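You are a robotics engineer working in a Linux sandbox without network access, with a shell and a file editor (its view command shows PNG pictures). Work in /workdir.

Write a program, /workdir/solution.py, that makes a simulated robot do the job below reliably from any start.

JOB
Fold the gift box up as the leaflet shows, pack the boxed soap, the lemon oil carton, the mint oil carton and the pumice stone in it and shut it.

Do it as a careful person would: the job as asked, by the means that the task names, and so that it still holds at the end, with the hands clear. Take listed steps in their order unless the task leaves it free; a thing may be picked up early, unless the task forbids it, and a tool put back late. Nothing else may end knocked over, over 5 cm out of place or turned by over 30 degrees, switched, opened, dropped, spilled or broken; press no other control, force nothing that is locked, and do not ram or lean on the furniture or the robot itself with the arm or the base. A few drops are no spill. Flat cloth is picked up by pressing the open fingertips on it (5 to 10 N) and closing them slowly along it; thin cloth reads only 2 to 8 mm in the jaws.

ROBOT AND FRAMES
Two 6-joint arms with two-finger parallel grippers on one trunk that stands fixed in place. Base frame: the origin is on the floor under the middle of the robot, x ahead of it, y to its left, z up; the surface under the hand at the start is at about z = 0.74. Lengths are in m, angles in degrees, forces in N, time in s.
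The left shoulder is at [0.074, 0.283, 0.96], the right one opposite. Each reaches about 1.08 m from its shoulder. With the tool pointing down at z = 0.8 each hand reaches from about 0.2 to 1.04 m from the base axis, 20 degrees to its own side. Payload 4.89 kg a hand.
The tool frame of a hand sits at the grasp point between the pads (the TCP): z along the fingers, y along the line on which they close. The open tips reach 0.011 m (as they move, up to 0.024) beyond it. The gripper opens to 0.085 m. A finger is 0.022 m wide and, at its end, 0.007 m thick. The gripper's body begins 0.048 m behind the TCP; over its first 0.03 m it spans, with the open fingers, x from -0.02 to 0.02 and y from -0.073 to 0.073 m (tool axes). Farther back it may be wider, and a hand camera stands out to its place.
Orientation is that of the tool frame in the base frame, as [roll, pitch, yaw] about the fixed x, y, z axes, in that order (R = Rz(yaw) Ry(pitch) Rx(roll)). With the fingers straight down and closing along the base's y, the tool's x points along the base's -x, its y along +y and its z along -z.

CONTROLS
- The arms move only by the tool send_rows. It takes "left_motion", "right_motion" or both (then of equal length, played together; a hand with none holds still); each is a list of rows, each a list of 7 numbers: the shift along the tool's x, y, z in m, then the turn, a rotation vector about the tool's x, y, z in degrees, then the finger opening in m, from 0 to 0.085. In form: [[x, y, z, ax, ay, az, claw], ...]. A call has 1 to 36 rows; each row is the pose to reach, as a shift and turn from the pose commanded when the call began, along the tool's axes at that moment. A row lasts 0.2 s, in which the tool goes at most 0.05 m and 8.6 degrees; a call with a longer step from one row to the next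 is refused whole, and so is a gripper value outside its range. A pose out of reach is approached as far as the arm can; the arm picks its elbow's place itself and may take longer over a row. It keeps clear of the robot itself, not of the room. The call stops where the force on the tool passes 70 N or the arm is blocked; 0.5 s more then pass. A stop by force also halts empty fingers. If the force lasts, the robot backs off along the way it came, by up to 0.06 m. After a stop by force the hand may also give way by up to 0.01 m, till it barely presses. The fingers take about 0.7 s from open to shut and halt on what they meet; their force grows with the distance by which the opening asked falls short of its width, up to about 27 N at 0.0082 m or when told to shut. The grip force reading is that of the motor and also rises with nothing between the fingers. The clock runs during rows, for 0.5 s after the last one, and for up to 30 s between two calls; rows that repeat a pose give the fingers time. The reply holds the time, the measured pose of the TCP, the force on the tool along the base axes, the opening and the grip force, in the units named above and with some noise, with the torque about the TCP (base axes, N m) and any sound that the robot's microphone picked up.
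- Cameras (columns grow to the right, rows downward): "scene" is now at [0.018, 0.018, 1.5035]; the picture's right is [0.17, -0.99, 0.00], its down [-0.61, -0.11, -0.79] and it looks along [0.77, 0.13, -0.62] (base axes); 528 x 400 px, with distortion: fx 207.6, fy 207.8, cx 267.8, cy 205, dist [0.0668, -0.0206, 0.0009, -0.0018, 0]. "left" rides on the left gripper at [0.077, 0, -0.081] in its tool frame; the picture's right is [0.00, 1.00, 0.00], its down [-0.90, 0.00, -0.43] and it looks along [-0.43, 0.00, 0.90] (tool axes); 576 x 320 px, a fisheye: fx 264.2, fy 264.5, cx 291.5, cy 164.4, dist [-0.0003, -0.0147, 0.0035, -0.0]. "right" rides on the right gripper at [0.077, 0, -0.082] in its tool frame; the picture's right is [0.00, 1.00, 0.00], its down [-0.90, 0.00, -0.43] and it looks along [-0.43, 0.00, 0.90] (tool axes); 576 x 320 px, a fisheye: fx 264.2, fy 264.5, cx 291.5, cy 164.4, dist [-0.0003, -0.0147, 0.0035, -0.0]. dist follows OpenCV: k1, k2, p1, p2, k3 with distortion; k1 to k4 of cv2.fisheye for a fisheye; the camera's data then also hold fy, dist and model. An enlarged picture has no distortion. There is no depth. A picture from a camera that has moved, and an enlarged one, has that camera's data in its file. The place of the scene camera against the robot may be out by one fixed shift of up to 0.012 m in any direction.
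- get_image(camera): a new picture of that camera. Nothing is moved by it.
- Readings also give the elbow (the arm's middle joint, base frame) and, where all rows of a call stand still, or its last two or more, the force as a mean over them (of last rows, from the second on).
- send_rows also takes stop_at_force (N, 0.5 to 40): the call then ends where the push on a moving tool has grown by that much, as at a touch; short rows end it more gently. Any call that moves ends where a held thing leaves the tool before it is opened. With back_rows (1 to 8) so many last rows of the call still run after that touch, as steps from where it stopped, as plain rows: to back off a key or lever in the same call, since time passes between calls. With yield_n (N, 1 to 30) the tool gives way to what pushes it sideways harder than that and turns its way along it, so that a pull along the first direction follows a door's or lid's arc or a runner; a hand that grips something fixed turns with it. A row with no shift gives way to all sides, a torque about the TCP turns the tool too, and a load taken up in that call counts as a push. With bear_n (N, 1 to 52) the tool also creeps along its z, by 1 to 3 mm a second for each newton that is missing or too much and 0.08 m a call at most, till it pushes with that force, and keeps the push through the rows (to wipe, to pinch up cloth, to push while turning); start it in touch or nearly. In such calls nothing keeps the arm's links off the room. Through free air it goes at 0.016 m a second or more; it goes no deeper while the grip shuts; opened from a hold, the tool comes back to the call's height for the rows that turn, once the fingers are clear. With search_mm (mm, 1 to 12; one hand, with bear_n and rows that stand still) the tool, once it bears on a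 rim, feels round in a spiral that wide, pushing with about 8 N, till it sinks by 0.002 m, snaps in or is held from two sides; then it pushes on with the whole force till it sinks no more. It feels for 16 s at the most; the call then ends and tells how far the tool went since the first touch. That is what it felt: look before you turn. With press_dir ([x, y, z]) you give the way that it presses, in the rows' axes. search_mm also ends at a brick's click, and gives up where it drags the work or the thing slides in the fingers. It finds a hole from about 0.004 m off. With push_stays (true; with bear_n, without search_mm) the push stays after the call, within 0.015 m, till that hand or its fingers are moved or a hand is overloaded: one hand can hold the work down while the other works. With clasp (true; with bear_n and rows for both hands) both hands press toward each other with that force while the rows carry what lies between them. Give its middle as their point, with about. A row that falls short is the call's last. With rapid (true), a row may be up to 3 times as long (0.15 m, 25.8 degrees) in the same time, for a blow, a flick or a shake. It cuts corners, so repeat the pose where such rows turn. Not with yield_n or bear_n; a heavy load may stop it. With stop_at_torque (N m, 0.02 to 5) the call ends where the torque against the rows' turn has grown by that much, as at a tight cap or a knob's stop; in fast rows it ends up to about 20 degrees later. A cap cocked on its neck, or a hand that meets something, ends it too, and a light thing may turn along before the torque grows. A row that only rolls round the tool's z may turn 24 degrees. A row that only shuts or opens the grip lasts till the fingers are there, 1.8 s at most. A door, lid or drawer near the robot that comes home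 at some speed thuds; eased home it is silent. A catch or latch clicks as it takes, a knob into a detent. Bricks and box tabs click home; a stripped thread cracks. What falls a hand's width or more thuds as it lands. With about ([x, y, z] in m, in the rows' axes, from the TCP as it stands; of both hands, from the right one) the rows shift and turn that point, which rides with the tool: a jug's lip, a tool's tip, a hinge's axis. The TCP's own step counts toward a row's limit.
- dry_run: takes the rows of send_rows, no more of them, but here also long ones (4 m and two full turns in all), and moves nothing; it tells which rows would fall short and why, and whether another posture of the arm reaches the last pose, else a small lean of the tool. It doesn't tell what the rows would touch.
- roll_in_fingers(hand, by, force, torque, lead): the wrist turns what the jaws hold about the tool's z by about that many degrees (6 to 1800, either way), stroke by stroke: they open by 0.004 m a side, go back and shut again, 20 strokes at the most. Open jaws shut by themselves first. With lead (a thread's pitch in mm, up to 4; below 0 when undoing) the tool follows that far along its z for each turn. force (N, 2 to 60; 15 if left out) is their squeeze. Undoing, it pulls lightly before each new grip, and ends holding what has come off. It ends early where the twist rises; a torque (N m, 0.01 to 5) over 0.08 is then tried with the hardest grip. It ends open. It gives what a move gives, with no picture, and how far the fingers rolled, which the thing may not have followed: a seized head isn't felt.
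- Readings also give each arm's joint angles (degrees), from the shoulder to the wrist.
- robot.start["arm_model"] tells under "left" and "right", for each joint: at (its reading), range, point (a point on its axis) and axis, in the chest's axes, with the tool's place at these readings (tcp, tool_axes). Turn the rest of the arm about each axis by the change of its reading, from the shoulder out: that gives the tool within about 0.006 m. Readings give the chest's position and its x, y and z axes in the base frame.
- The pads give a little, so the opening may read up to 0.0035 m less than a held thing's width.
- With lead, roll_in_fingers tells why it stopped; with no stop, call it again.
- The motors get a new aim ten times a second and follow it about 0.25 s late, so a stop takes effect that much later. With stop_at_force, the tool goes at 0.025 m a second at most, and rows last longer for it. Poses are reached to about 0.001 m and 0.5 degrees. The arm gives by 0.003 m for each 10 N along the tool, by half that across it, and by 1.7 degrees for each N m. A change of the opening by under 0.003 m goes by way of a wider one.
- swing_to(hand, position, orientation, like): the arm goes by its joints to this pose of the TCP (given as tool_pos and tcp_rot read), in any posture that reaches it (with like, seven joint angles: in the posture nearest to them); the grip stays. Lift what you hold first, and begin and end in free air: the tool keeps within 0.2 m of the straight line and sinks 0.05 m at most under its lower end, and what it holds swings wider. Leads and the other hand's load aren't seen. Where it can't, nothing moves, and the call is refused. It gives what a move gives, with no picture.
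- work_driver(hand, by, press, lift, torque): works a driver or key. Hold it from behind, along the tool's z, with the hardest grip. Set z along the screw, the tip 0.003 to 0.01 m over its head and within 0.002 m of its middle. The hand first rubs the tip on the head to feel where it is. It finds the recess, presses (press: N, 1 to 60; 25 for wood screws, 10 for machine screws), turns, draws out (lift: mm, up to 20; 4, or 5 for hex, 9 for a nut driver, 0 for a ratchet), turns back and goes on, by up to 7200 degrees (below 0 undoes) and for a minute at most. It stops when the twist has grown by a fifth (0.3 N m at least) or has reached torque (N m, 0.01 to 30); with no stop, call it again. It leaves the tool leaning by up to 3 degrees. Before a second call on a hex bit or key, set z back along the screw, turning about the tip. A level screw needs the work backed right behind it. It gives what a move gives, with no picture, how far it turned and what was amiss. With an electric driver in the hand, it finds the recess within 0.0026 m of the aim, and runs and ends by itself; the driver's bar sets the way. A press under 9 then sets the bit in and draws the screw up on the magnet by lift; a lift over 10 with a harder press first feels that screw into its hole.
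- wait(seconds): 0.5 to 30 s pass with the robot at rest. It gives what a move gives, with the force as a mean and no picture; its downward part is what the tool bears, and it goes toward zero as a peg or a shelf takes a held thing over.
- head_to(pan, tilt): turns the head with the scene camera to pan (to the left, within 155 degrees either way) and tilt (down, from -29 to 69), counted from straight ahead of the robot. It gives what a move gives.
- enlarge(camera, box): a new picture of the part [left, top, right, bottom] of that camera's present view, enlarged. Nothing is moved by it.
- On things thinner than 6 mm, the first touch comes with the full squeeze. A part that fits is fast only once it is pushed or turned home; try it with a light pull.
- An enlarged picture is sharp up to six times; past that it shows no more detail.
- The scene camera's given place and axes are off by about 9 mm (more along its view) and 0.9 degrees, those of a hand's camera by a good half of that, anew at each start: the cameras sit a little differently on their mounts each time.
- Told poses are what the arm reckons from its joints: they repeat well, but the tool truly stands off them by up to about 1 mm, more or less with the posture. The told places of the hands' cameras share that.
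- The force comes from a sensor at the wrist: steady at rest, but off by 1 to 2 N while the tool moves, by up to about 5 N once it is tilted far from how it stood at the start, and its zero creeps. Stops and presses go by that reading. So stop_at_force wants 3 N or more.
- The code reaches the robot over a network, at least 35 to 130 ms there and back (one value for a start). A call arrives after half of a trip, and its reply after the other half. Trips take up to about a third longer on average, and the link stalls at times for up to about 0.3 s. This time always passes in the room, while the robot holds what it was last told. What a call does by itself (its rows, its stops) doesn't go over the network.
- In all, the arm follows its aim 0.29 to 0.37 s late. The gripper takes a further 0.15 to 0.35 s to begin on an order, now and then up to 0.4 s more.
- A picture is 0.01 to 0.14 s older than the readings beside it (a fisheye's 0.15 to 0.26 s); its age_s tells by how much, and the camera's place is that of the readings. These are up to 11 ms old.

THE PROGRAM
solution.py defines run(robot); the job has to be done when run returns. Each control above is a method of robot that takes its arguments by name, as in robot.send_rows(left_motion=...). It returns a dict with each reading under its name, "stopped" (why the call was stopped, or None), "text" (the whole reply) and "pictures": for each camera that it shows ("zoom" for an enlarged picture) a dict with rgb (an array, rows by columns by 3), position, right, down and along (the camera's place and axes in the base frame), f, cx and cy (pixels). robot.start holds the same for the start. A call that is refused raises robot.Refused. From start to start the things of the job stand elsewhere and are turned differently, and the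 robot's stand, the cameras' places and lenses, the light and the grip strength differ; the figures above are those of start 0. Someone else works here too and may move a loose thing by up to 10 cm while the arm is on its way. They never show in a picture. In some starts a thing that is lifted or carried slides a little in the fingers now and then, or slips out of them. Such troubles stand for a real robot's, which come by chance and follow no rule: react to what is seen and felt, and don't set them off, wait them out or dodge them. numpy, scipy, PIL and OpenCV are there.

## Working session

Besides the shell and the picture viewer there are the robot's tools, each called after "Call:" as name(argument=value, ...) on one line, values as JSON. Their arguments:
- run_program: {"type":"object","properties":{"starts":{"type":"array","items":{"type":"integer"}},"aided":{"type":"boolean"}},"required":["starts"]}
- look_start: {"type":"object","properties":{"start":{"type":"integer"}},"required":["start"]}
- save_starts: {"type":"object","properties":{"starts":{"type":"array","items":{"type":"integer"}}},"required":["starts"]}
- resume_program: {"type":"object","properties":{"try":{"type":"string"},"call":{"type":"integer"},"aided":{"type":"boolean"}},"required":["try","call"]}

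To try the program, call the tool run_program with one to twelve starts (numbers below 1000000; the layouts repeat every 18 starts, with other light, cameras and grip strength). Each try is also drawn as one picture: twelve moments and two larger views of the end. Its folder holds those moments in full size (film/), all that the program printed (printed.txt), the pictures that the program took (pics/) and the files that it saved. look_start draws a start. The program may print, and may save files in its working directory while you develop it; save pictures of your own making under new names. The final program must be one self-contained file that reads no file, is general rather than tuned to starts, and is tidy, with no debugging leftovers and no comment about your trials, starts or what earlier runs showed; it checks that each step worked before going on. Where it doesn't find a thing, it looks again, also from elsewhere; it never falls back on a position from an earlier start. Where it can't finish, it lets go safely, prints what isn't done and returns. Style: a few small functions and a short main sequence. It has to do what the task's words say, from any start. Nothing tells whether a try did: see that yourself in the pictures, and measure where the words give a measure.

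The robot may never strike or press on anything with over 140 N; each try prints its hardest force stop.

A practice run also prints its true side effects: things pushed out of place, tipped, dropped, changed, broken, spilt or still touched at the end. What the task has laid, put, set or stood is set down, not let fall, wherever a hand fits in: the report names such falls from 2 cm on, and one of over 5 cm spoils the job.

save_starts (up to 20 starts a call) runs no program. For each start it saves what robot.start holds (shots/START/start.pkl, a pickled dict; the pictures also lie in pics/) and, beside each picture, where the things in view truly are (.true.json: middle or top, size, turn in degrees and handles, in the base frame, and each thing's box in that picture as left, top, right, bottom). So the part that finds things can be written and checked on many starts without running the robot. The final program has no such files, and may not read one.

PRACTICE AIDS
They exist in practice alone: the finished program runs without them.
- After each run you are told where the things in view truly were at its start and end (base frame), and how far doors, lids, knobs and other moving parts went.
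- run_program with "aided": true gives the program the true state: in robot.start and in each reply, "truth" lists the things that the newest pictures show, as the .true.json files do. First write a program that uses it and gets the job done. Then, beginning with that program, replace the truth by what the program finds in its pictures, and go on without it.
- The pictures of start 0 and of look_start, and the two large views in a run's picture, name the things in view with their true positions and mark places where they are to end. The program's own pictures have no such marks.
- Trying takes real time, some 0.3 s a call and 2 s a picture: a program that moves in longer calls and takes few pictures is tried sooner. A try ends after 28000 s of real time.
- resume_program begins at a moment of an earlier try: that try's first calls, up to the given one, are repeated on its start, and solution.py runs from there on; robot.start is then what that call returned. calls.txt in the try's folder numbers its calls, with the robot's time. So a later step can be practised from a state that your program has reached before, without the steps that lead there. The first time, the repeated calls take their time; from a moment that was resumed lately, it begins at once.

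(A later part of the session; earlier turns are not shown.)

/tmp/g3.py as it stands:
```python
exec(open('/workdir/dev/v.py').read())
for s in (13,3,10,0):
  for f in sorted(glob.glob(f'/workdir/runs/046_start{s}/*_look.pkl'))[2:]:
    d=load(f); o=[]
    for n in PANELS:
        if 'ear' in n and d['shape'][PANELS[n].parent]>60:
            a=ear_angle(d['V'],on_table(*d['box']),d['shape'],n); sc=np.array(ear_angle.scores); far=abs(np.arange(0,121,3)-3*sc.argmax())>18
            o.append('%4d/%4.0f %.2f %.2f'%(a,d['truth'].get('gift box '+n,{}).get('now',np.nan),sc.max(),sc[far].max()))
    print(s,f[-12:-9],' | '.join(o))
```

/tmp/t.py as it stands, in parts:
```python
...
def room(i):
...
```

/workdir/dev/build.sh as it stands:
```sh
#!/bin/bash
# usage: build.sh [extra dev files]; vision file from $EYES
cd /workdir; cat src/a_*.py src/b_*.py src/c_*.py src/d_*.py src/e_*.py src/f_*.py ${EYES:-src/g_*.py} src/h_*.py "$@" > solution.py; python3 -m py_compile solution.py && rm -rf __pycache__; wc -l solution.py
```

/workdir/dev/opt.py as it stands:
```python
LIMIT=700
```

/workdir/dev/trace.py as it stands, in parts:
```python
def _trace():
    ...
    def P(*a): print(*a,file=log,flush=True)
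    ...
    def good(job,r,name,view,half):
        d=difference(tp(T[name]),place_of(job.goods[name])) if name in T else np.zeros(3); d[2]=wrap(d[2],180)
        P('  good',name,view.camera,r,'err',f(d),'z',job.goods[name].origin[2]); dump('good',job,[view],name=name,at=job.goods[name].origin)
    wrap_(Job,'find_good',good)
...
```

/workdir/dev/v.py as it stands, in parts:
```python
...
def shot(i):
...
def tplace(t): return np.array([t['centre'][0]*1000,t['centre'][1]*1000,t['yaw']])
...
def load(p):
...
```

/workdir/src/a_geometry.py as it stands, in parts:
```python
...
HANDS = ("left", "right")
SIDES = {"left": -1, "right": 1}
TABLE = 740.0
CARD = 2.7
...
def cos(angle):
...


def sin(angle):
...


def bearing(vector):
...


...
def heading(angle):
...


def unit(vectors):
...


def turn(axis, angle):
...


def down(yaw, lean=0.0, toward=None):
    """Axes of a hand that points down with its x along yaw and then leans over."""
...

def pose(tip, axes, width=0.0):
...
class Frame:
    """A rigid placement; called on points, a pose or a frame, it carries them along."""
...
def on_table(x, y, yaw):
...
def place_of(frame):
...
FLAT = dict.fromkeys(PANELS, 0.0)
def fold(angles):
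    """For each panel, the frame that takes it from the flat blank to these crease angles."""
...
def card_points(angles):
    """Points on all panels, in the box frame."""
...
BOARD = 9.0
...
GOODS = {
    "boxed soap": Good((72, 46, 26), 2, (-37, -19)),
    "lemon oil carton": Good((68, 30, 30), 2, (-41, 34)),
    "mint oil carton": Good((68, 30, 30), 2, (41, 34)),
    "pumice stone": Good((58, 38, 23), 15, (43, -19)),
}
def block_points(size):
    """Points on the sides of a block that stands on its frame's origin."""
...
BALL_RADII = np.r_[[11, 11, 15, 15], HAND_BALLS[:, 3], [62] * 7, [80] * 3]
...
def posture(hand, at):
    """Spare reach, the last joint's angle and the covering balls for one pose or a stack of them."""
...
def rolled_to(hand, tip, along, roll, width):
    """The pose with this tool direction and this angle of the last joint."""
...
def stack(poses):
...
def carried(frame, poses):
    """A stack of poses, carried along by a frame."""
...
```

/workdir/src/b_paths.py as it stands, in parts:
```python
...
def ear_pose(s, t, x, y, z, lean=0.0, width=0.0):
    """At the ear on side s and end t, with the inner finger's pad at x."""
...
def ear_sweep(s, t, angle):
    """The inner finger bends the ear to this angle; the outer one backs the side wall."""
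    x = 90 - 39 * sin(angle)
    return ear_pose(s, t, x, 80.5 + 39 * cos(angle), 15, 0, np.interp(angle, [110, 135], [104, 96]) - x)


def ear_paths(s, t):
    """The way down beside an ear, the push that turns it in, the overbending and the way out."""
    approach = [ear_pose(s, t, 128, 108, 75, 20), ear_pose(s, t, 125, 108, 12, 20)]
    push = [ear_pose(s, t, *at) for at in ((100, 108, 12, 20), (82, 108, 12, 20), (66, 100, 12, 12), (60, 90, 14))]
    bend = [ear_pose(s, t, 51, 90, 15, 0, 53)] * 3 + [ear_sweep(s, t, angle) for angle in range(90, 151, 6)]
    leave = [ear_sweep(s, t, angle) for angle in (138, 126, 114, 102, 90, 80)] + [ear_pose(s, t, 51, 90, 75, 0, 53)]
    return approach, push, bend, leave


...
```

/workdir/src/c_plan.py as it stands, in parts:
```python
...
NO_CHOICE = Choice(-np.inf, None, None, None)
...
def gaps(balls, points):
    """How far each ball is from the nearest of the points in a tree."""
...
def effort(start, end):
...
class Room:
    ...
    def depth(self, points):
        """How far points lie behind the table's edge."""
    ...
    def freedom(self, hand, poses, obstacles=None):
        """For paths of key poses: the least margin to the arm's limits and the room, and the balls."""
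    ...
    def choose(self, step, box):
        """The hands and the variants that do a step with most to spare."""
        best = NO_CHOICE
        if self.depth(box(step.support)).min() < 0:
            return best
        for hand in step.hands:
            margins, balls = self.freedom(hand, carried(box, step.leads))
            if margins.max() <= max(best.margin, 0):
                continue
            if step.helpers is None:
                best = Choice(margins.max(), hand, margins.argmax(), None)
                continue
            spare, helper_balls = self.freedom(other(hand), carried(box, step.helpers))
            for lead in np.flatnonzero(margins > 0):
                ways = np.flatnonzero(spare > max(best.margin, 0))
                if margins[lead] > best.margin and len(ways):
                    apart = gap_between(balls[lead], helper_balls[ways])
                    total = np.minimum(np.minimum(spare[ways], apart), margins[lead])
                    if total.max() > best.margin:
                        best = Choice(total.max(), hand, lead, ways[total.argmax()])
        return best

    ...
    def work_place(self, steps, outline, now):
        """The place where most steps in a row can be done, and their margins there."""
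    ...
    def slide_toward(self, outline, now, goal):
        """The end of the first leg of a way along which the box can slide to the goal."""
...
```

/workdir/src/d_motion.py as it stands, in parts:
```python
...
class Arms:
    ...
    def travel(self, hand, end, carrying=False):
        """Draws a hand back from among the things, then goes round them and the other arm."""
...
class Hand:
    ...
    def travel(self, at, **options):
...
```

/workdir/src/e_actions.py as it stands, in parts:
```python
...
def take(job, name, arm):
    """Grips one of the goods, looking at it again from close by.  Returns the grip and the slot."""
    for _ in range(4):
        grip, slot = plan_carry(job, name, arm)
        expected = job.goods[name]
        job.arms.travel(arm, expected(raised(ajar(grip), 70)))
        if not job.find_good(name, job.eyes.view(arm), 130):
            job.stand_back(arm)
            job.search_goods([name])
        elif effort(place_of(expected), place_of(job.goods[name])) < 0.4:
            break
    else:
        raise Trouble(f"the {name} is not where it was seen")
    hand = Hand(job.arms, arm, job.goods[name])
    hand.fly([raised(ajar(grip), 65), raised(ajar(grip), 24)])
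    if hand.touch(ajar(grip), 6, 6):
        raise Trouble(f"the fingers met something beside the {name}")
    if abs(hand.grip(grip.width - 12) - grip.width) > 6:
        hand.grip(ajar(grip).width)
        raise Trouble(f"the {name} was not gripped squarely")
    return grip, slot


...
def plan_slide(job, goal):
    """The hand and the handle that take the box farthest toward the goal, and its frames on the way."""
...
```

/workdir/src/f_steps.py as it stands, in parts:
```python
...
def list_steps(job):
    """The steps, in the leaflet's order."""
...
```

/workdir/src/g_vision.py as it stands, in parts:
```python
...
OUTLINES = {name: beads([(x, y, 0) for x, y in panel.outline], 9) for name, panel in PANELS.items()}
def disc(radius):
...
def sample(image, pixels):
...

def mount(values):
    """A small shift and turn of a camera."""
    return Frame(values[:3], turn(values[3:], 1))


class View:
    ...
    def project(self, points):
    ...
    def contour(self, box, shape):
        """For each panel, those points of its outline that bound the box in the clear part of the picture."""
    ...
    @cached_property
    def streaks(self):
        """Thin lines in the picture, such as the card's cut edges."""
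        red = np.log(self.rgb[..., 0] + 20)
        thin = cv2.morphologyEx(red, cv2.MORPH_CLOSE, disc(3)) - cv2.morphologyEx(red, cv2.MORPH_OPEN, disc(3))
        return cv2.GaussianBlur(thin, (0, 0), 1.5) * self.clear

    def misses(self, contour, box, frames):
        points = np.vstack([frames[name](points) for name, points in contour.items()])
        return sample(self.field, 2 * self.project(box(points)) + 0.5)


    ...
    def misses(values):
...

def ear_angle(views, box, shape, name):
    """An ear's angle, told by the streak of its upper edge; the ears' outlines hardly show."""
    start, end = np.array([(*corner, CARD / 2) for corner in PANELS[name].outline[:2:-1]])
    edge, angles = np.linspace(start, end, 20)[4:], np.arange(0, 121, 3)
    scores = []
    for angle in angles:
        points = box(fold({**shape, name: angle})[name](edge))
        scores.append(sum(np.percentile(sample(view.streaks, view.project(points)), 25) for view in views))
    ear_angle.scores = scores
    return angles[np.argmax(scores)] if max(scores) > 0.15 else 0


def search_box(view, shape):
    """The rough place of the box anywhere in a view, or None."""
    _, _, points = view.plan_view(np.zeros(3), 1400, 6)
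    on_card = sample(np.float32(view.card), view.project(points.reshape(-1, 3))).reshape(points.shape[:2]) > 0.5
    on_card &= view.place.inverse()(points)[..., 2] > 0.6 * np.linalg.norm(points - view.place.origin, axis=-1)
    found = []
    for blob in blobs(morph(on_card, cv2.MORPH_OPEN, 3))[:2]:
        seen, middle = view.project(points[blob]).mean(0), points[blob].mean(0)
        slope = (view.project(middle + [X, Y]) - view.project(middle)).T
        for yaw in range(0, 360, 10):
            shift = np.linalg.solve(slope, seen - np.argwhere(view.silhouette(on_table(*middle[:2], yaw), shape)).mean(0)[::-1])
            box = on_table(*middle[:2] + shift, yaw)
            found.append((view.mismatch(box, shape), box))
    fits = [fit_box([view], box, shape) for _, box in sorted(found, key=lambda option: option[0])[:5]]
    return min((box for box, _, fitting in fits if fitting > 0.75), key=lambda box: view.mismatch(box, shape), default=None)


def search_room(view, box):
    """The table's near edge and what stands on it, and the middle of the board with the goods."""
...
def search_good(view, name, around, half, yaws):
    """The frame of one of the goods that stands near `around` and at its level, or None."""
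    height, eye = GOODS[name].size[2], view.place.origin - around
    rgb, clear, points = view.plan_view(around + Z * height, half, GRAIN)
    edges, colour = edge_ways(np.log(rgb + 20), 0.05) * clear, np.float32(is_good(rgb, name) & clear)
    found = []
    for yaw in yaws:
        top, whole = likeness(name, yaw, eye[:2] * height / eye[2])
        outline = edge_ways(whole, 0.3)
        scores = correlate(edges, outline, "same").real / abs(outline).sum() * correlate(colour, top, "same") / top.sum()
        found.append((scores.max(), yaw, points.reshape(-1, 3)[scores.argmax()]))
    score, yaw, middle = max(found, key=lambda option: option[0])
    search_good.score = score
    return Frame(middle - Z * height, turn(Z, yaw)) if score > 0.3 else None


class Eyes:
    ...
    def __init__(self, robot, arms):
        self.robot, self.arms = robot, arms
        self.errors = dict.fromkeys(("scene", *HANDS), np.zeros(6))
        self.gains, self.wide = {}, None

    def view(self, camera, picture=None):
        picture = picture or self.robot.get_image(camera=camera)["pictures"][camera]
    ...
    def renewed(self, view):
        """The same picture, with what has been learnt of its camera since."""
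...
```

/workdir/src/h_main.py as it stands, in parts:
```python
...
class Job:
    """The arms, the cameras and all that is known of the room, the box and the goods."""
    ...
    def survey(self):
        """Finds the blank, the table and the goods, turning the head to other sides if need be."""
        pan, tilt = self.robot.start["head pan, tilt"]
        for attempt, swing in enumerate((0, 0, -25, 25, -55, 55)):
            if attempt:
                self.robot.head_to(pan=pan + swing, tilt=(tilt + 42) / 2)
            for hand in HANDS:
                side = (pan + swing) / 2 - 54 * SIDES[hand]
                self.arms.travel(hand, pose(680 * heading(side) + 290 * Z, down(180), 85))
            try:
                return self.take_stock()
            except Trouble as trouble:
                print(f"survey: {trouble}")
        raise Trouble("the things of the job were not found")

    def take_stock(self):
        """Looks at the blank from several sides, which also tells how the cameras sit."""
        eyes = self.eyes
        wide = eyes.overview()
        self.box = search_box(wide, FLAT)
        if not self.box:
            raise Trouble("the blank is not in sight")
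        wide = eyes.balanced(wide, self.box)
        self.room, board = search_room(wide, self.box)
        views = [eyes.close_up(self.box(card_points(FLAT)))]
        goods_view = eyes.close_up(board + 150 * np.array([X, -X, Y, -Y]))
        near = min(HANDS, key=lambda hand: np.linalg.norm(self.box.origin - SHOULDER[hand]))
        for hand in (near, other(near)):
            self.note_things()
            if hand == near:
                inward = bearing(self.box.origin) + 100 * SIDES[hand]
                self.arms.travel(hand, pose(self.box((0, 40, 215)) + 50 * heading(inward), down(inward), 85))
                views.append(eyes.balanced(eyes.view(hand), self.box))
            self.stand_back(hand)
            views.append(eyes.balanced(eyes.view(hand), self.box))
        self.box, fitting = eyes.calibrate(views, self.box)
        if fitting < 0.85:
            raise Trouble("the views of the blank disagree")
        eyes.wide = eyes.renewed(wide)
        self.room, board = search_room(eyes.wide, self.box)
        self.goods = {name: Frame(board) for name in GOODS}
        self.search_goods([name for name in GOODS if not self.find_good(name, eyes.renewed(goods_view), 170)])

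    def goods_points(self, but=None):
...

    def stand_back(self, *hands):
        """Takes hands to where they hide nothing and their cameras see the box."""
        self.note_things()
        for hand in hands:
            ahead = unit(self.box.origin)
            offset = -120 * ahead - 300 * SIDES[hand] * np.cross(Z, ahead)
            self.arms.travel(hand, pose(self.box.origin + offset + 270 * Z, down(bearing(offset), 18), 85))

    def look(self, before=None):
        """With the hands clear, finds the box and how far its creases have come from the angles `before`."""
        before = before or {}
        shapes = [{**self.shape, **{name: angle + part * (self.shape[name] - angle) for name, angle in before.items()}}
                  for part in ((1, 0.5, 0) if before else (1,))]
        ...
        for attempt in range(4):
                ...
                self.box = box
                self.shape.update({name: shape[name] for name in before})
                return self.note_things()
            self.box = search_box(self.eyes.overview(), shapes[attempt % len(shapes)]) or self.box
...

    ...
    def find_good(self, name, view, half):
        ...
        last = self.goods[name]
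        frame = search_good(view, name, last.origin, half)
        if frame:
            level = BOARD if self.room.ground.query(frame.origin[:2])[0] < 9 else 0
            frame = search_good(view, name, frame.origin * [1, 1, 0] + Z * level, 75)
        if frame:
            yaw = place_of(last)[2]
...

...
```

View /workdir/dev/o.png

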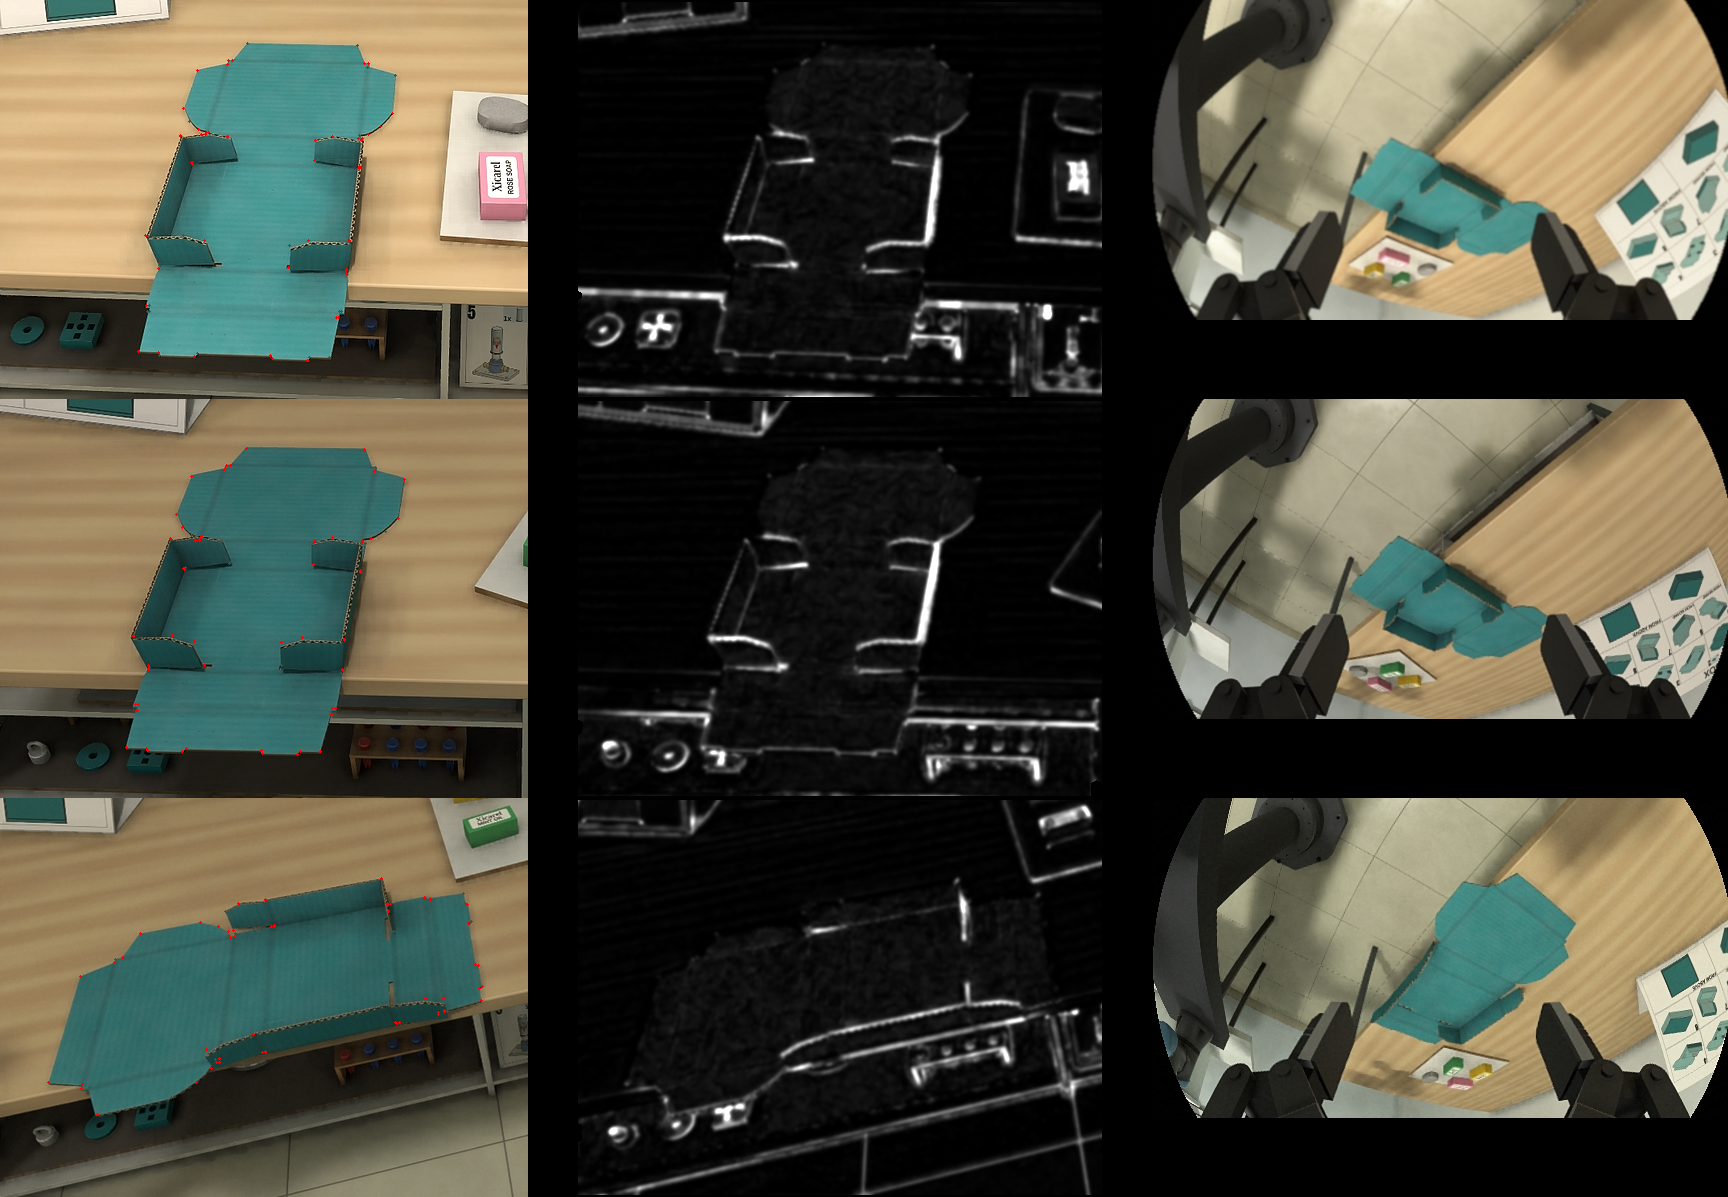

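```bash
cd /workdir; python3 - <<'E'
p='src/g_vision.py'; s=open(p).read()
a=s.index('def ear_angle('); b=s.index('def search_box(')
s=s[:a]+'''def ear_angle(views, box, shape, name):
    """An ear's angle, told by its cut edges, since its outline mostly lies against other card."""
    outline, angles = OUTLINES[name] + Z * CARD / 2, np.arange(-12, 112, 3)
    edge = outline[(abs(outline[:, 1]) > 80) & (abs(outline[:, 0]) > 100)]
    scores = [sum(sample(view.edges, view.project(box(fold({**shape, name: angle})[name](edge)))).mean()
                  for view in views) for angle in angles]
    ear_angle.scores = scores
    return angles[np.argmax(scores)]


'''+s[b:]
a=s.index('    def streaks('); b=s.index('    def misses(self, contour')
s=s[:a]+'''    def edges(self):
        """From 0 to 1, how much each pixel looks like a cut edge: a thin streak on the card or its contour."""
        red = np.log(self.rgb[..., 0] + 20)
        thin = cv2.morphologyEx(red, cv2.MORPH_CLOSE, disc(3)) - cv2.morphologyEx(red, cv2.MORPH_OPEN, disc(3))
        field = self.field[::2, ::2]
        edges = np.maximum(np.minimum(thin / 0.25, 1) * (field < 2), abs(field) < 1.5) * self.clear
        return cv2.GaussianBlur(np.float32(edges), (0, 0), 1.5)

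'''+s[b:]
open(p,'w').write(s)
E
sed -i 's/np.arange(0,121,3)-3\*sc.argmax()/3*np.arange(len(sc))-3*sc.argmax()/' /tmp/g3.py; python3 /tmp/g3.py; sed -i "s/ear_angle(d\['V'\],/ear_angle(d['V'][:1],/" /tmp/g3.py; python3 /tmp/g3.py
```

```text
13 061   -3/  -8 1.36 0.77 |   -9/  -8 1.44 0.94 |   -6/  -8 1.95 0.92 |   -9/  -8 1.74 1.01
13 076   -6/  -8 1.87 0.93 |   -9/  -8 1.51 0.90 |   87/  86 1.80 0.60 |   -9/  -8 1.70 0.91
13 091   -6/  -8 1.47 0.77 |   -9/  -8 1.52 0.94 |   87/  86 1.76 0.58 |   87/  85 1.45 0.80
13 106   87/  86 1.86 0.62 |   -9/  -8 1.48 0.87 |   87/  86 1.75 0.58 |   87/  85 1.42 0.79
13 121   87/  86 1.75 0.59 |   39/  37 1.45 0.73 |   87/  86 1.82 0.64 |   84/  85 1.45 0.76
3 062   -3/  -4 1.81 0.95 |   -3/  -4 1.43 0.94 |   -3/  -8 1.76 0.65 |   -6/  -8 1.90 0.94
3 077   -3/  -4 1.88 0.98 |   -3/  -4 1.44 0.95 |   81/  85 1.79 0.79 |   -6/  -8 1.78 0.89
3 092   -3/  -4 1.93 0.97 |   -3/  -4 1.44 0.95 |   81/  85 1.87 0.78 |   87/  86 1.40 0.61
3 107   84/  84 1.47 0.65 |   -3/  -4 1.35 0.96 |   81/  85 1.70 0.77 |   87/  86 1.47 0.62
3 122   84/  84 1.64 0.63 |   87/  86 1.28 0.66 |   81/  85 1.82 0.76 |   87/  86 1.56 0.68
10 059    0/  -4 1.78 0.90 |    0/  -3 1.39 0.94 |   -6/ -10 1.85 0.66 |  -12/ -10 1.81 0.86
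10 074    0/  -4 1.74 0.92 |    3/  -3 1.37 0.87 |   81/  85 1.63 0.70 |  -12/ -10 1.79 0.86
10 089    0/  -4 1.72 0.89 |    0/  -3 1.38 0.93 |   81/  84 1.72 0.71 |   84/  84 1.35 0.55
10 104   87/  87 1.57 0.46 |    0/  -3 1.33 0.93 |   81/  84 1.71 0.70 |   84/  84 1.47 0.53
10 119   84/  87 1.57 0.60 |   87/  86 1.24 0.56 |   81/  84 1.75 0.74 |   84/  84 1.39 0.54
0 094   -6/  -7 1.92 0.82 |   -6/  -7 1.69 0.55 |   -6/ -10 1.91 0.95 |   -9/ -10 1.68 0.77
0 104   -3/  -7 2.00 0.89 |   -6/  -7 1.69 0.58 |   -6/ -10 1.87 0.87 |   -9/ -10 1.66 0.79
0 119   -3/  -7 1.82 0.74 |   -6/  -7 1.79 0.59 |   84/  86 1.76 0.67 |   -9/ -10 1.63 0.83
0 129   -3/  -7 1.15 0.72 |   -6/  -7 1.60 0.50 |   84/  85 1.57 0.71 |   -6/ -10 1.79 0.76
0 134   -3/  -7 1.95 0.83 |   -6/  -7 1.76 0.51 |   84/  85 1.64 0.69 |   -6/ -10 1.78 0.74
13 061   -6/  -8 0.62 0.29 |   -9/  -8 0.65 0.25 |   -6/  -8 0.70 0.27 |   -9/  -8 0.69 0.20
13 076   -6/  -8 0.71 0.28 |   -9/  -8 0.69 0.19 |   84/  86 0.60 0.36 |   -9/  -8 0.65 0.20
13 091   -6/  -8 0.67 0.30 |   -9/  -8 0.69 0.21 |   84/  86 0.59 0.36 |   87/  85 0.51 0.31
13 106   84/  86 0.62 0.34 |   -9/  -8 0.72 0.20 |   84/  86 0.59 0.37 |   87/  85 0.48 0.33
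13 121   84/  86 0.61 0.36 |   36/  37 0.47 0.29 |   84/  86 0.60 0.35 |   84/  85 0.51 0.35
3 062   -3/  -4 0.59 0.25 |   -3/  -4 0.43 0.24 |   -3/  -8 0.68 0.24 |   -6/  -8 0.76 0.13
3 077   -3/  -4 0.65 0.23 |   -3/  -4 0.44 0.22 |   81/  85 0.59 0.42 |   -6/  -8 0.71 0.13
3 092   -3/  -4 0.64 0.25 |   -3/  -4 0.44 0.23 |   81/  85 0.59 0.47 |   90/  86 0.52 0.19
3 107   81/  84 0.65 0.32 |   -3/  -4 0.43 0.21 |   81/  85 0.59 0.51 |   90/  86 0.53 0.19
3 122   81/  84 0.70 0.33 |   87/  86 0.51 0.30 |   81/  85 0.58 0.50 |   90/  86 0.52 0.19
10 059    0/  -4 0.51 0.24 |    0/  -3 0.39 0.22 |   -6/ -10 0.73 0.23 |  -12/ -10 0.83 0.13
10 074    0/  -4 0.54 0.25 |    0/  -3 0.41 0.22 |   81/  85 0.62 0.53 |  -12/ -10 0.83 0.13
10 089    0/  -4 0.56 0.25 |    0/  -3 0.42 0.22 |   81/  84 0.63 0.56 |   87/  84 0.50 0.21
10 104   84/  87 0.64 0.33 |    0/  -3 0.42 0.22 |   81/  84 0.63 0.56 |   87/  84 0.51 0.22
10 119   84/  87 0.64 0.34 |   90/  86 0.50 0.31 |   81/  84 0.62 0.57 |   87/  84 0.50 0.22
0 094   -6/  -7 0.70 0.30 |   -3/  -7 0.53 0.20 |   -3/ -10 0.62 0.29 |   -6/ -10 0.60 0.30
0 104   -6/  -7 0.66 0.30 |   -6/  -7 0.54 0.22 |   -3/ -10 0.62 0.33 |   -6/ -10 0.60 0.30
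0 119   -6/  -7 0.67 0.33 |   -6/  -7 0.56 0.23 |   84/  86 0.79 0.14 |   -6/ -10 0.59 0.32
0 129   -6/  -7 0.63 0.32 |   -6/  -7 0.56 0.21 |   87/  85 0.63 0.12 |   -6/ -10 0.61 0.28
0 134   -6/  -7 0.67 0.33 |   -6/  -7 0.59 0.20 |   87/  85 0.65 0.10 |   -3/ -10 0.59 0.27
```

```bash
cd /workdir; python3 - <<'E'
def sub(p,a,b,n=1):
    s=open('src/'+p).read(); assert s.count(a)>=1,(p,a); open('src/'+p,'w').write(s.replace(a,b))
sub('g_vision.py','    ear_angle.scores = scores\n','')
sub('g_vision.py','if score > 0.3 else','if score > 0.45 else')
sub('g_vision.py','def mount(values):','''def hidden_share(balls, eye, points):
    """For each of an arm's postures, the share of the points that it hides from the eye."""
    along = (balls - eye) @ unit(points - eye).T
    across = np.sum((balls - eye) ** 2, -1)[..., None] - along ** 2
    return (across < (BALL_RADII[:, None] + 20) ** 2).any(1).mean(1)


def mount(values):''')
sub('b_paths.py','''    x = 90 - 39 * sin(angle)
    return ear_pose(s, t, x, 80.5 + 39 * cos(angle), 15''','''    x = 90 - 34 * sin(angle)
    return ear_pose(s, t, x, 80.5 + 34 * cos(angle), 15''')
sub('b_paths.py','bend = [ear_pose(s, t, 51, 90, 15, 0, 53)] * 3','bend = [ear_pose(s, t, 56, 89, 15, 0, 48)] * 3')
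sub('b_paths.py','[ear_pose(s, t, 51, 90, 75, 0, 53)]','[ear_pose(s, t, 56, 90, 75, 0, 48)]')
sub('c_plan.py','''        best = NO_CHOICE
        if self.depth(box(step.support)).min() < 0:
            return best
        for hand in step.hands:
            margins, balls = self.freedom(hand, carried(box, step.leads))
''','''        best, footing = NO_CHOICE, self.depth(box(step.support)).min() + 20
        for hand in step.hands if footing > 0 else ():
            margins, balls = self.freedom(hand, carried(box, step.leads))
            margins = np.minimum(margins, footing)
''')
sub('h_main.py','''            for hand in HANDS:
                side = (pan + swing) / 2 - 54 * SIDES[hand]
                self.arms.travel(hand, pose(680 * heading(side) + 290 * Z, down(180), 85))
''','''            ahead = np.array([distance * heading(pan + swing + side)
                              for distance in range(600, 1101, 50) for side in range(-27, 28, 3)])
            for hand in HANDS:
                tips = [distance * heading(-side * SIDES[hand]) + 290 * Z
                        for side in (55, 65, 75, 85, 45, 35, 25) for distance in (680, 760)]
                self.unblock(hand, [rolled_to(hand, tip, -Z, 0, 85) for tip in tips], ahead)
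''')
sub('h_main.py','''    def stand_back(self, *hands):''','''    def unblock(self, hand, poses, points):
        """Takes a hand to the first of the poses in which its arm hides least of the points."""
        slack, roll, balls = posture(hand, stack(poses))
        cramped = (slack < 15) | (abs(roll) > 170) | (gaps(balls, self.arms.things).min(1) < 10)
        hidden = hidden_share(balls, self.eyes.head, points)
        self.arms.travel(hand, poses[np.argmin(cramped + hidden + 0.003 * np.arange(len(poses)))])

    def stand_back(self, *hands):''')
sub('h_main.py','''        for hand in hands:
            ahead = unit(self.box.origin)
            offset = -120 * ahead - 300 * SIDES[hand] * np.cross(Z, ahead)
            self.arms.travel(hand, pose(self.box.origin + offset + 270 * Z, down(bearing(offset), 18), 85))
''','''        points = np.vstack([self.box(card_points(self.shape)), self.goods_points()[::4]])
        for hand in hands:
            offsets = [distance * heading(bearing(self.box.origin) - side * SIDES[hand])
                       for distance in (320, 400, 480) for side in (112, 127, 97, 142, 82)]
            self.unblock(hand, [pose(self.box.origin + offset + 270 * Z, down(bearing(offset), 18), 85)
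                                for offset in offsets], points)
''')
sub('g_vision.py','''        self.gains, self.wide = {}, None
''','''        self.gains, self.wide = {}, None
        self.head = 1000 * np.array(robot.start["pictures"]["scene"]["position"]) - Z * TABLE
''')
sub('h_main.py','''                self.shape.update({name: shape[name] for name in before})
''','''                self.shape.update({name: ear_angle(self.views, box, shape, name) if "ear" in name else shape[name]
                                   for name in before})
''')
sub('h_main.py','''        frame = search_good(view, name, last.origin, half)
        if frame:
            level = BOARD if self.room.ground.query(frame.origin[:2])[0] < 9 else 0
            frame = search_good(view, name, frame.origin * [1, 1, 0] + Z * level, 75)
''','''        frame = search_good(view, name, last.origin, half, range(0, 180, 10))
        if frame:
            level = BOARD if self.room.ground.query(frame.origin[:2])[0] < 9 else 0
            frame = search_good(view, name, frame.origin * [1, 1, 0] + Z * level, 70,
                                place_of(frame)[2] + np.arange(-12, 13, 2))
''')
sub('h_main.py','eyes.renewed(goods_view), 170)','eyes.renewed(goods_view), 190)')
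sub('e_actions.py','job.eyes.view(arm), 130)','job.eyes.view(arm), 150)')
s=open('dev/trace.py').read()
s=s.replace("P('  good',name,view.camera,r,","P('  good',name,view.camera,r,'%.2f'%search_good.score,")
open('dev/trace.py','w').write(s)
E
cat > /tmp/g5.py <<'E'
exec(open('/workdir/dev/v.py').read())
for i in (0,9,3,12):
    s,T,A=shot(i); pan=s['head pan, tilt'][0]; eye=1000*np.array(s['pictures']['scene']['position'])-Z*TABLE
    ahead = np.array([distance * heading(pan + side) for distance in range(600, 1101, 50) for side in range(-27, 28, 3)])
    for hand in HANDS:
        tips = [distance * heading(-side * SIDES[hand]) + 290 * Z for side in (55, 65, 75, 85, 45, 35, 25) for distance in (680, 760)]
        sl,ro,b=posture(hand,stack([rolled_to(hand, tip, -Z, 0, 85) for tip in tips]))
        print(i,pan,hand,np.round(100*hidden_share(b,eye,ahead)),np.round(sl[::2]))
print([shot(i)[0]['head pan, tilt'] for i in range(18)])
E
python3 /tmp/g5.py
```

```text
0 9.8 left [ 0.  0. 19.  0. 41.  2. 29.  0.  0.  0.  4.  0.  4.  0.] [420. 452. 470. 472. 374. 318. 258.]
0 9.8 right [0. 0. 0. 0. 0. 0. 0. 0. 0. 0. 0. 0. 0. 0.] [420. 452. 470. 472. 374. 318. 258.]
9 -40.1 left [0. 0. 0. 0. 0. 0. 0. 0. 0. 0. 0. 0. 0. 0.] [420. 452. 470. 472. 374. 318. 258.]
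9 -40.1 right [ 56.  48.  97.  64. 100.  67.  98.  55.  41.  44.  43.  46.  52.  57.] [420. 452. 470. 472. 374. 318. 258.]
3 2.2 left [ 0.  0.  3.  0. 23.  0. 12.  0.  0.  0.  0.  0.  3.  0.] [420. 452. 470. 472. 374. 318. 258.]
3 2.2 right [ 0.  0.  0.  0. 13.  0.  3.  0.  0.  0.  0.  0.  2.  0.] [420. 452. 470. 472. 374. 318. 258.]
12 -7.4 left [0. 0. 0. 0. 3. 0. 0. 0. 0. 0. 0. 0. 0. 0.] [420. 452. 470. 472. 374. 318. 258.]
12 -7.4 right [ 0.  0. 14.  0. 35.  0. 24.  0.  0.  0.  2.  0.  4.  0.] [420. 452. 470. 472. 374. 318. 258.]
[[9.8, 38.3], [12.0, 47.1], [-0.5, 43.2], [2.2, 42.3], [6.9, 41.8], [-0.4, 45.4], [14.3, 34.3], [-3.8, 44.1], [6.6, 45.3], [-40.1, 36.0], [2.7, 34.0], [9.1, 33.3], [-7.4, 39.6], [2.4, 43.5], [9.4, 32.9], [8.7, 39.1], [-4.8, 34.4], [8.8, 44.5]]
```

```bash
cd /workdir; cat > /tmp/g5.py <<'E'
exec(open('/workdir/dev/v.py').read())
s,T,A=shot(9); pan=s['head pan, tilt'][0]; eye=1000*np.array(s['pictures']['scene']['position'])-Z*TABLE
print(eye,{n:tplace(T[n]) for n in ('gift box','goods board')},s['right_tool_pos'],s['left_tool_pos'],s['right_elbow'])
ahead = np.array([distance * heading(pan + side) for distance in range(600, 1101, 50) for side in range(-27, 28, 3)])
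real=np.vstack([on_table(*tplace(T['gift box']))(card_points(FLAT))[::3],on_table(*tplace(T['goods board']))(block_points((230,230,20)))])
hand='right'
for pts in (ahead,real):
 print(np.arange(-20,121,10))
 for distance in (500,600,680,760,840,920):
    tips = [distance * heading(-side) + 260 * Z for side in range(-20,121,10)]
    sl,ro,b=posture(hand,stack([rolled_to(hand, tip, -Z, 0, 85) for tip in tips]))
    print(distance,np.round(100*hidden_share(b,eye,pts)))
E
python3 /tmp/g5.py
```

```text
[ -3.7 -69.3 767.7] {'gift box': array([ 787., -351., -157.]), 'goods board': array([ 527., -564.,  147.])} [0.5177, -0.5874, 1.018] [0.5586, -0.047, 0.9855] [0.062, -0.4129, 1.3851]
[-20 -10   0  10  20  30  40  50  60  70  80  90 100 110 120]
500 [100.  88.  62.  49.  45.  41.  39.  38.  32.  50.  91.  13.   5.   3.   0.]
600 [70. 89. 86. 64. 55. 43. 33. 29. 26. 45. 97. 60. 21.  2.  0.]
680 [ 35.  69.  85.  75.  62.  51.  46.  44.  77. 100. 100.  65.  17.   1.   0.]
760 [29. 43. 70. 70. 65. 52. 47. 45. 54. 65. 57. 33.  7.  0.  0.]
840 [24. 39. 53. 63. 57. 50. 43. 39. 37. 34. 23. 11.  2.  0.  0.]
920 [21. 35. 48. 56. 49. 40. 35. 29. 23. 18. 11.  4.  0.  0.  0.]
[-20 -10   0  10  20  30  40  50  60  70  80  90 100 110 120]
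500 [100.  85.  60.  37.  39.  52.  45.  40.  23.  27.  99.   0.   0.   0.   0.]
600 [ 83. 100.  89.  61.  40.  38.  25.  17.   8.  30. 100.  63.   2.   0.   0.]
680 [ 36.  81. 100.  78.  54.  42.  31.  30.  74. 100. 100.  72.   0.   0.   0.]
760 [29. 44. 82. 82. 63. 48. 33. 31. 40. 69. 54. 22.  0.  0.  0.]
840 [23. 40. 67. 84. 69. 52. 32. 28. 27. 24. 14.  0.  0.  0.  0.]
920 [17. 34. 58. 72. 70. 53. 25. 19. 13.  6.  0.  0.  0.  0.  0.]
```

```bash
cd /workdir; python3 - <<'E'
def sub(p,a,b,n=1):
    s=open('src/'+p).read(); assert s.count(a)>=1,(p,a); open('src/'+p,'w').write(s.replace(a,b))
sub('h_main.py','for side in (55, 65, 75, 85, 45, 35, 25) for distance in (680, 760)]','for distance in (680, 760, 840, 920) for side in (55, 65, 75, 85)]')
E
cat > /tmp/g6.py <<'E'
exec(open('/workdir/dev/v.py').read())
d=load('/workdir/runs/046_start9/031_cal.pkl'); box=on_table(*tplace(d['truth']['gift box']))
room,board=search_room(d['V'][-1],box); print(bearing(room.normal),room.offset,board,len(room.obstacles.data))
class J: pass
job=J(); job.room=room; job.box=box; job.shape=dict(FLAT); job.goods={n:Frame((*tplace(d['truth'][n])[:2],9),turn(Z,tplace(d['truth'][n])[2])) for n in GOODS}
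job.goods_points=lambda but=None: Job.goods_points(job,but)
steps=list_steps(job); t0=time.time()
while steps:
    if not room.margins(steps[:1],place_of(job.box),6):
        outline=card_points(job.shape); goal,m=room.work_place(steps,outline,place_of(job.box)); print('goal',goal,np.round(m),'%.0fs'%(time.time()-t0))
        for _ in range(6):
            via=room.slide_toward(outline,place_of(job.box),goal); h,at,fr=plan_slide(job,via); job.box=fr[-1]; print('  slide',h,at.tip,place_of(job.box))
            if effort(place_of(job.box),goal)<.1: break
    c=room.choose(steps[0],job.box); print(steps[0].name,c); job.shape.update(steps.pop(0).result)
E
timeout 500 python3 /tmp/g6.py
```

```text
-44.69030053805425 581.1671455931663 [ 545.9 -542.2    9. ] 3214
goal [ 695.2 -265.8  -45. ] [30. 30. 30. 30. 30. 30. 28. 28. 30.] 12s
  slide right [-112.     0.     2.7] [ 717. -317. -112.]
  slide right [112.    0.    2.7] [ 691.9 -297.6  -90. ]
  slide right [112.    0.    2.7] [ 695.2 -265.8  -45. ]
fold the left side Choice(margin=np.float64(30.0), hand='left', lead=np.int64(0), helper=np.int64(0))
fold the right side Choice(margin=np.float64(30.0), hand='right', lead=np.int64(0), helper=np.int64(24))
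fold the right front ear Choice(margin=np.float64(30.0), hand='right', lead=np.int64(0), helper=np.int64(24))
fold the right back ear Choice(margin=np.float64(30.0), hand='right', lead=np.int64(0), helper=np.int64(394))
fold the left front ear Choice(margin=np.float64(30.0), hand='right', lead=np.int64(0), helper=np.int64(393))
fold the left back ear Choice(margin=np.float64(30.0), hand='left', lead=np.int64(0), helper=np.int64(106))
fold the front Choice(margin=np.float64(27.999127345254358), hand='right', lead=np.int64(0), helper=np.int64(6))
roll the inner wall in Choice(margin=np.float64(28.353678569938822), hand='right', lead=np.int64(1), helper=np.int64(115))
fold the left wing Choice(margin=np.float64(30.0), hand='left', lead=np.int64(0), helper=np.int64(0))
goal [ 829.9 -328.7   90. ] [30. 30.] 25s
  slide right [92.5  0.  33. ] [ 829.9 -328.7   90. ]
fold the right wing Choice(margin=np.float64(30.0), hand='left', lead=np.int64(0), helper=np.int64(7))
fold the flap Choice(margin=np.float64(30.0), hand='right', lead=np.int64(0), helper=np.int64(266))
goal [ 776.4 -240.6 -180. ] [30. 30. 30. 30. 30. 30.] 31s
  slide right [-92.5   0.   33. ] [ 794.  -222.8  135. ]
  slide right [-92.5   0.   33. ] [ 776.4 -240.6  180. ]
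raise the back wall Choice(margin=np.float64(30.0), hand='right', lead=np.int64(0), helper=np.int64(43))
pack the boxed soap Choice(margin=np.float64(30.0), hand='right', lead=np.int64(0), helper=None)
pack the lemon oil carton Choice(margin=np.float64(30.0), hand='right', lead=np.int64(0), helper=None)
pack the mint oil carton Choice(margin=np.float64(30.0), hand='right', lead=np.int64(0), helper=None)
pack the pumice stone Choice(margin=np.float64(30.0), hand='right', lead=np.int64(0), helper=None)
shut the box Choice(margin=np.float64(30.0), hand='right', lead=np.int64(1), helper=np.int64(0))
```

```bash
cd /workdir; printf 'LIMIT=1800\nMAXFAIL=2\n' > dev/opt.py; dev/build.sh dev/opt.py dev/trace.py; (for i in $(seq 60); do sleep 30; free -m | sed -n 2p; uptime; done > /tmp/mem.txt 2>&1 &) 
```

```text
1690 solution.py
```

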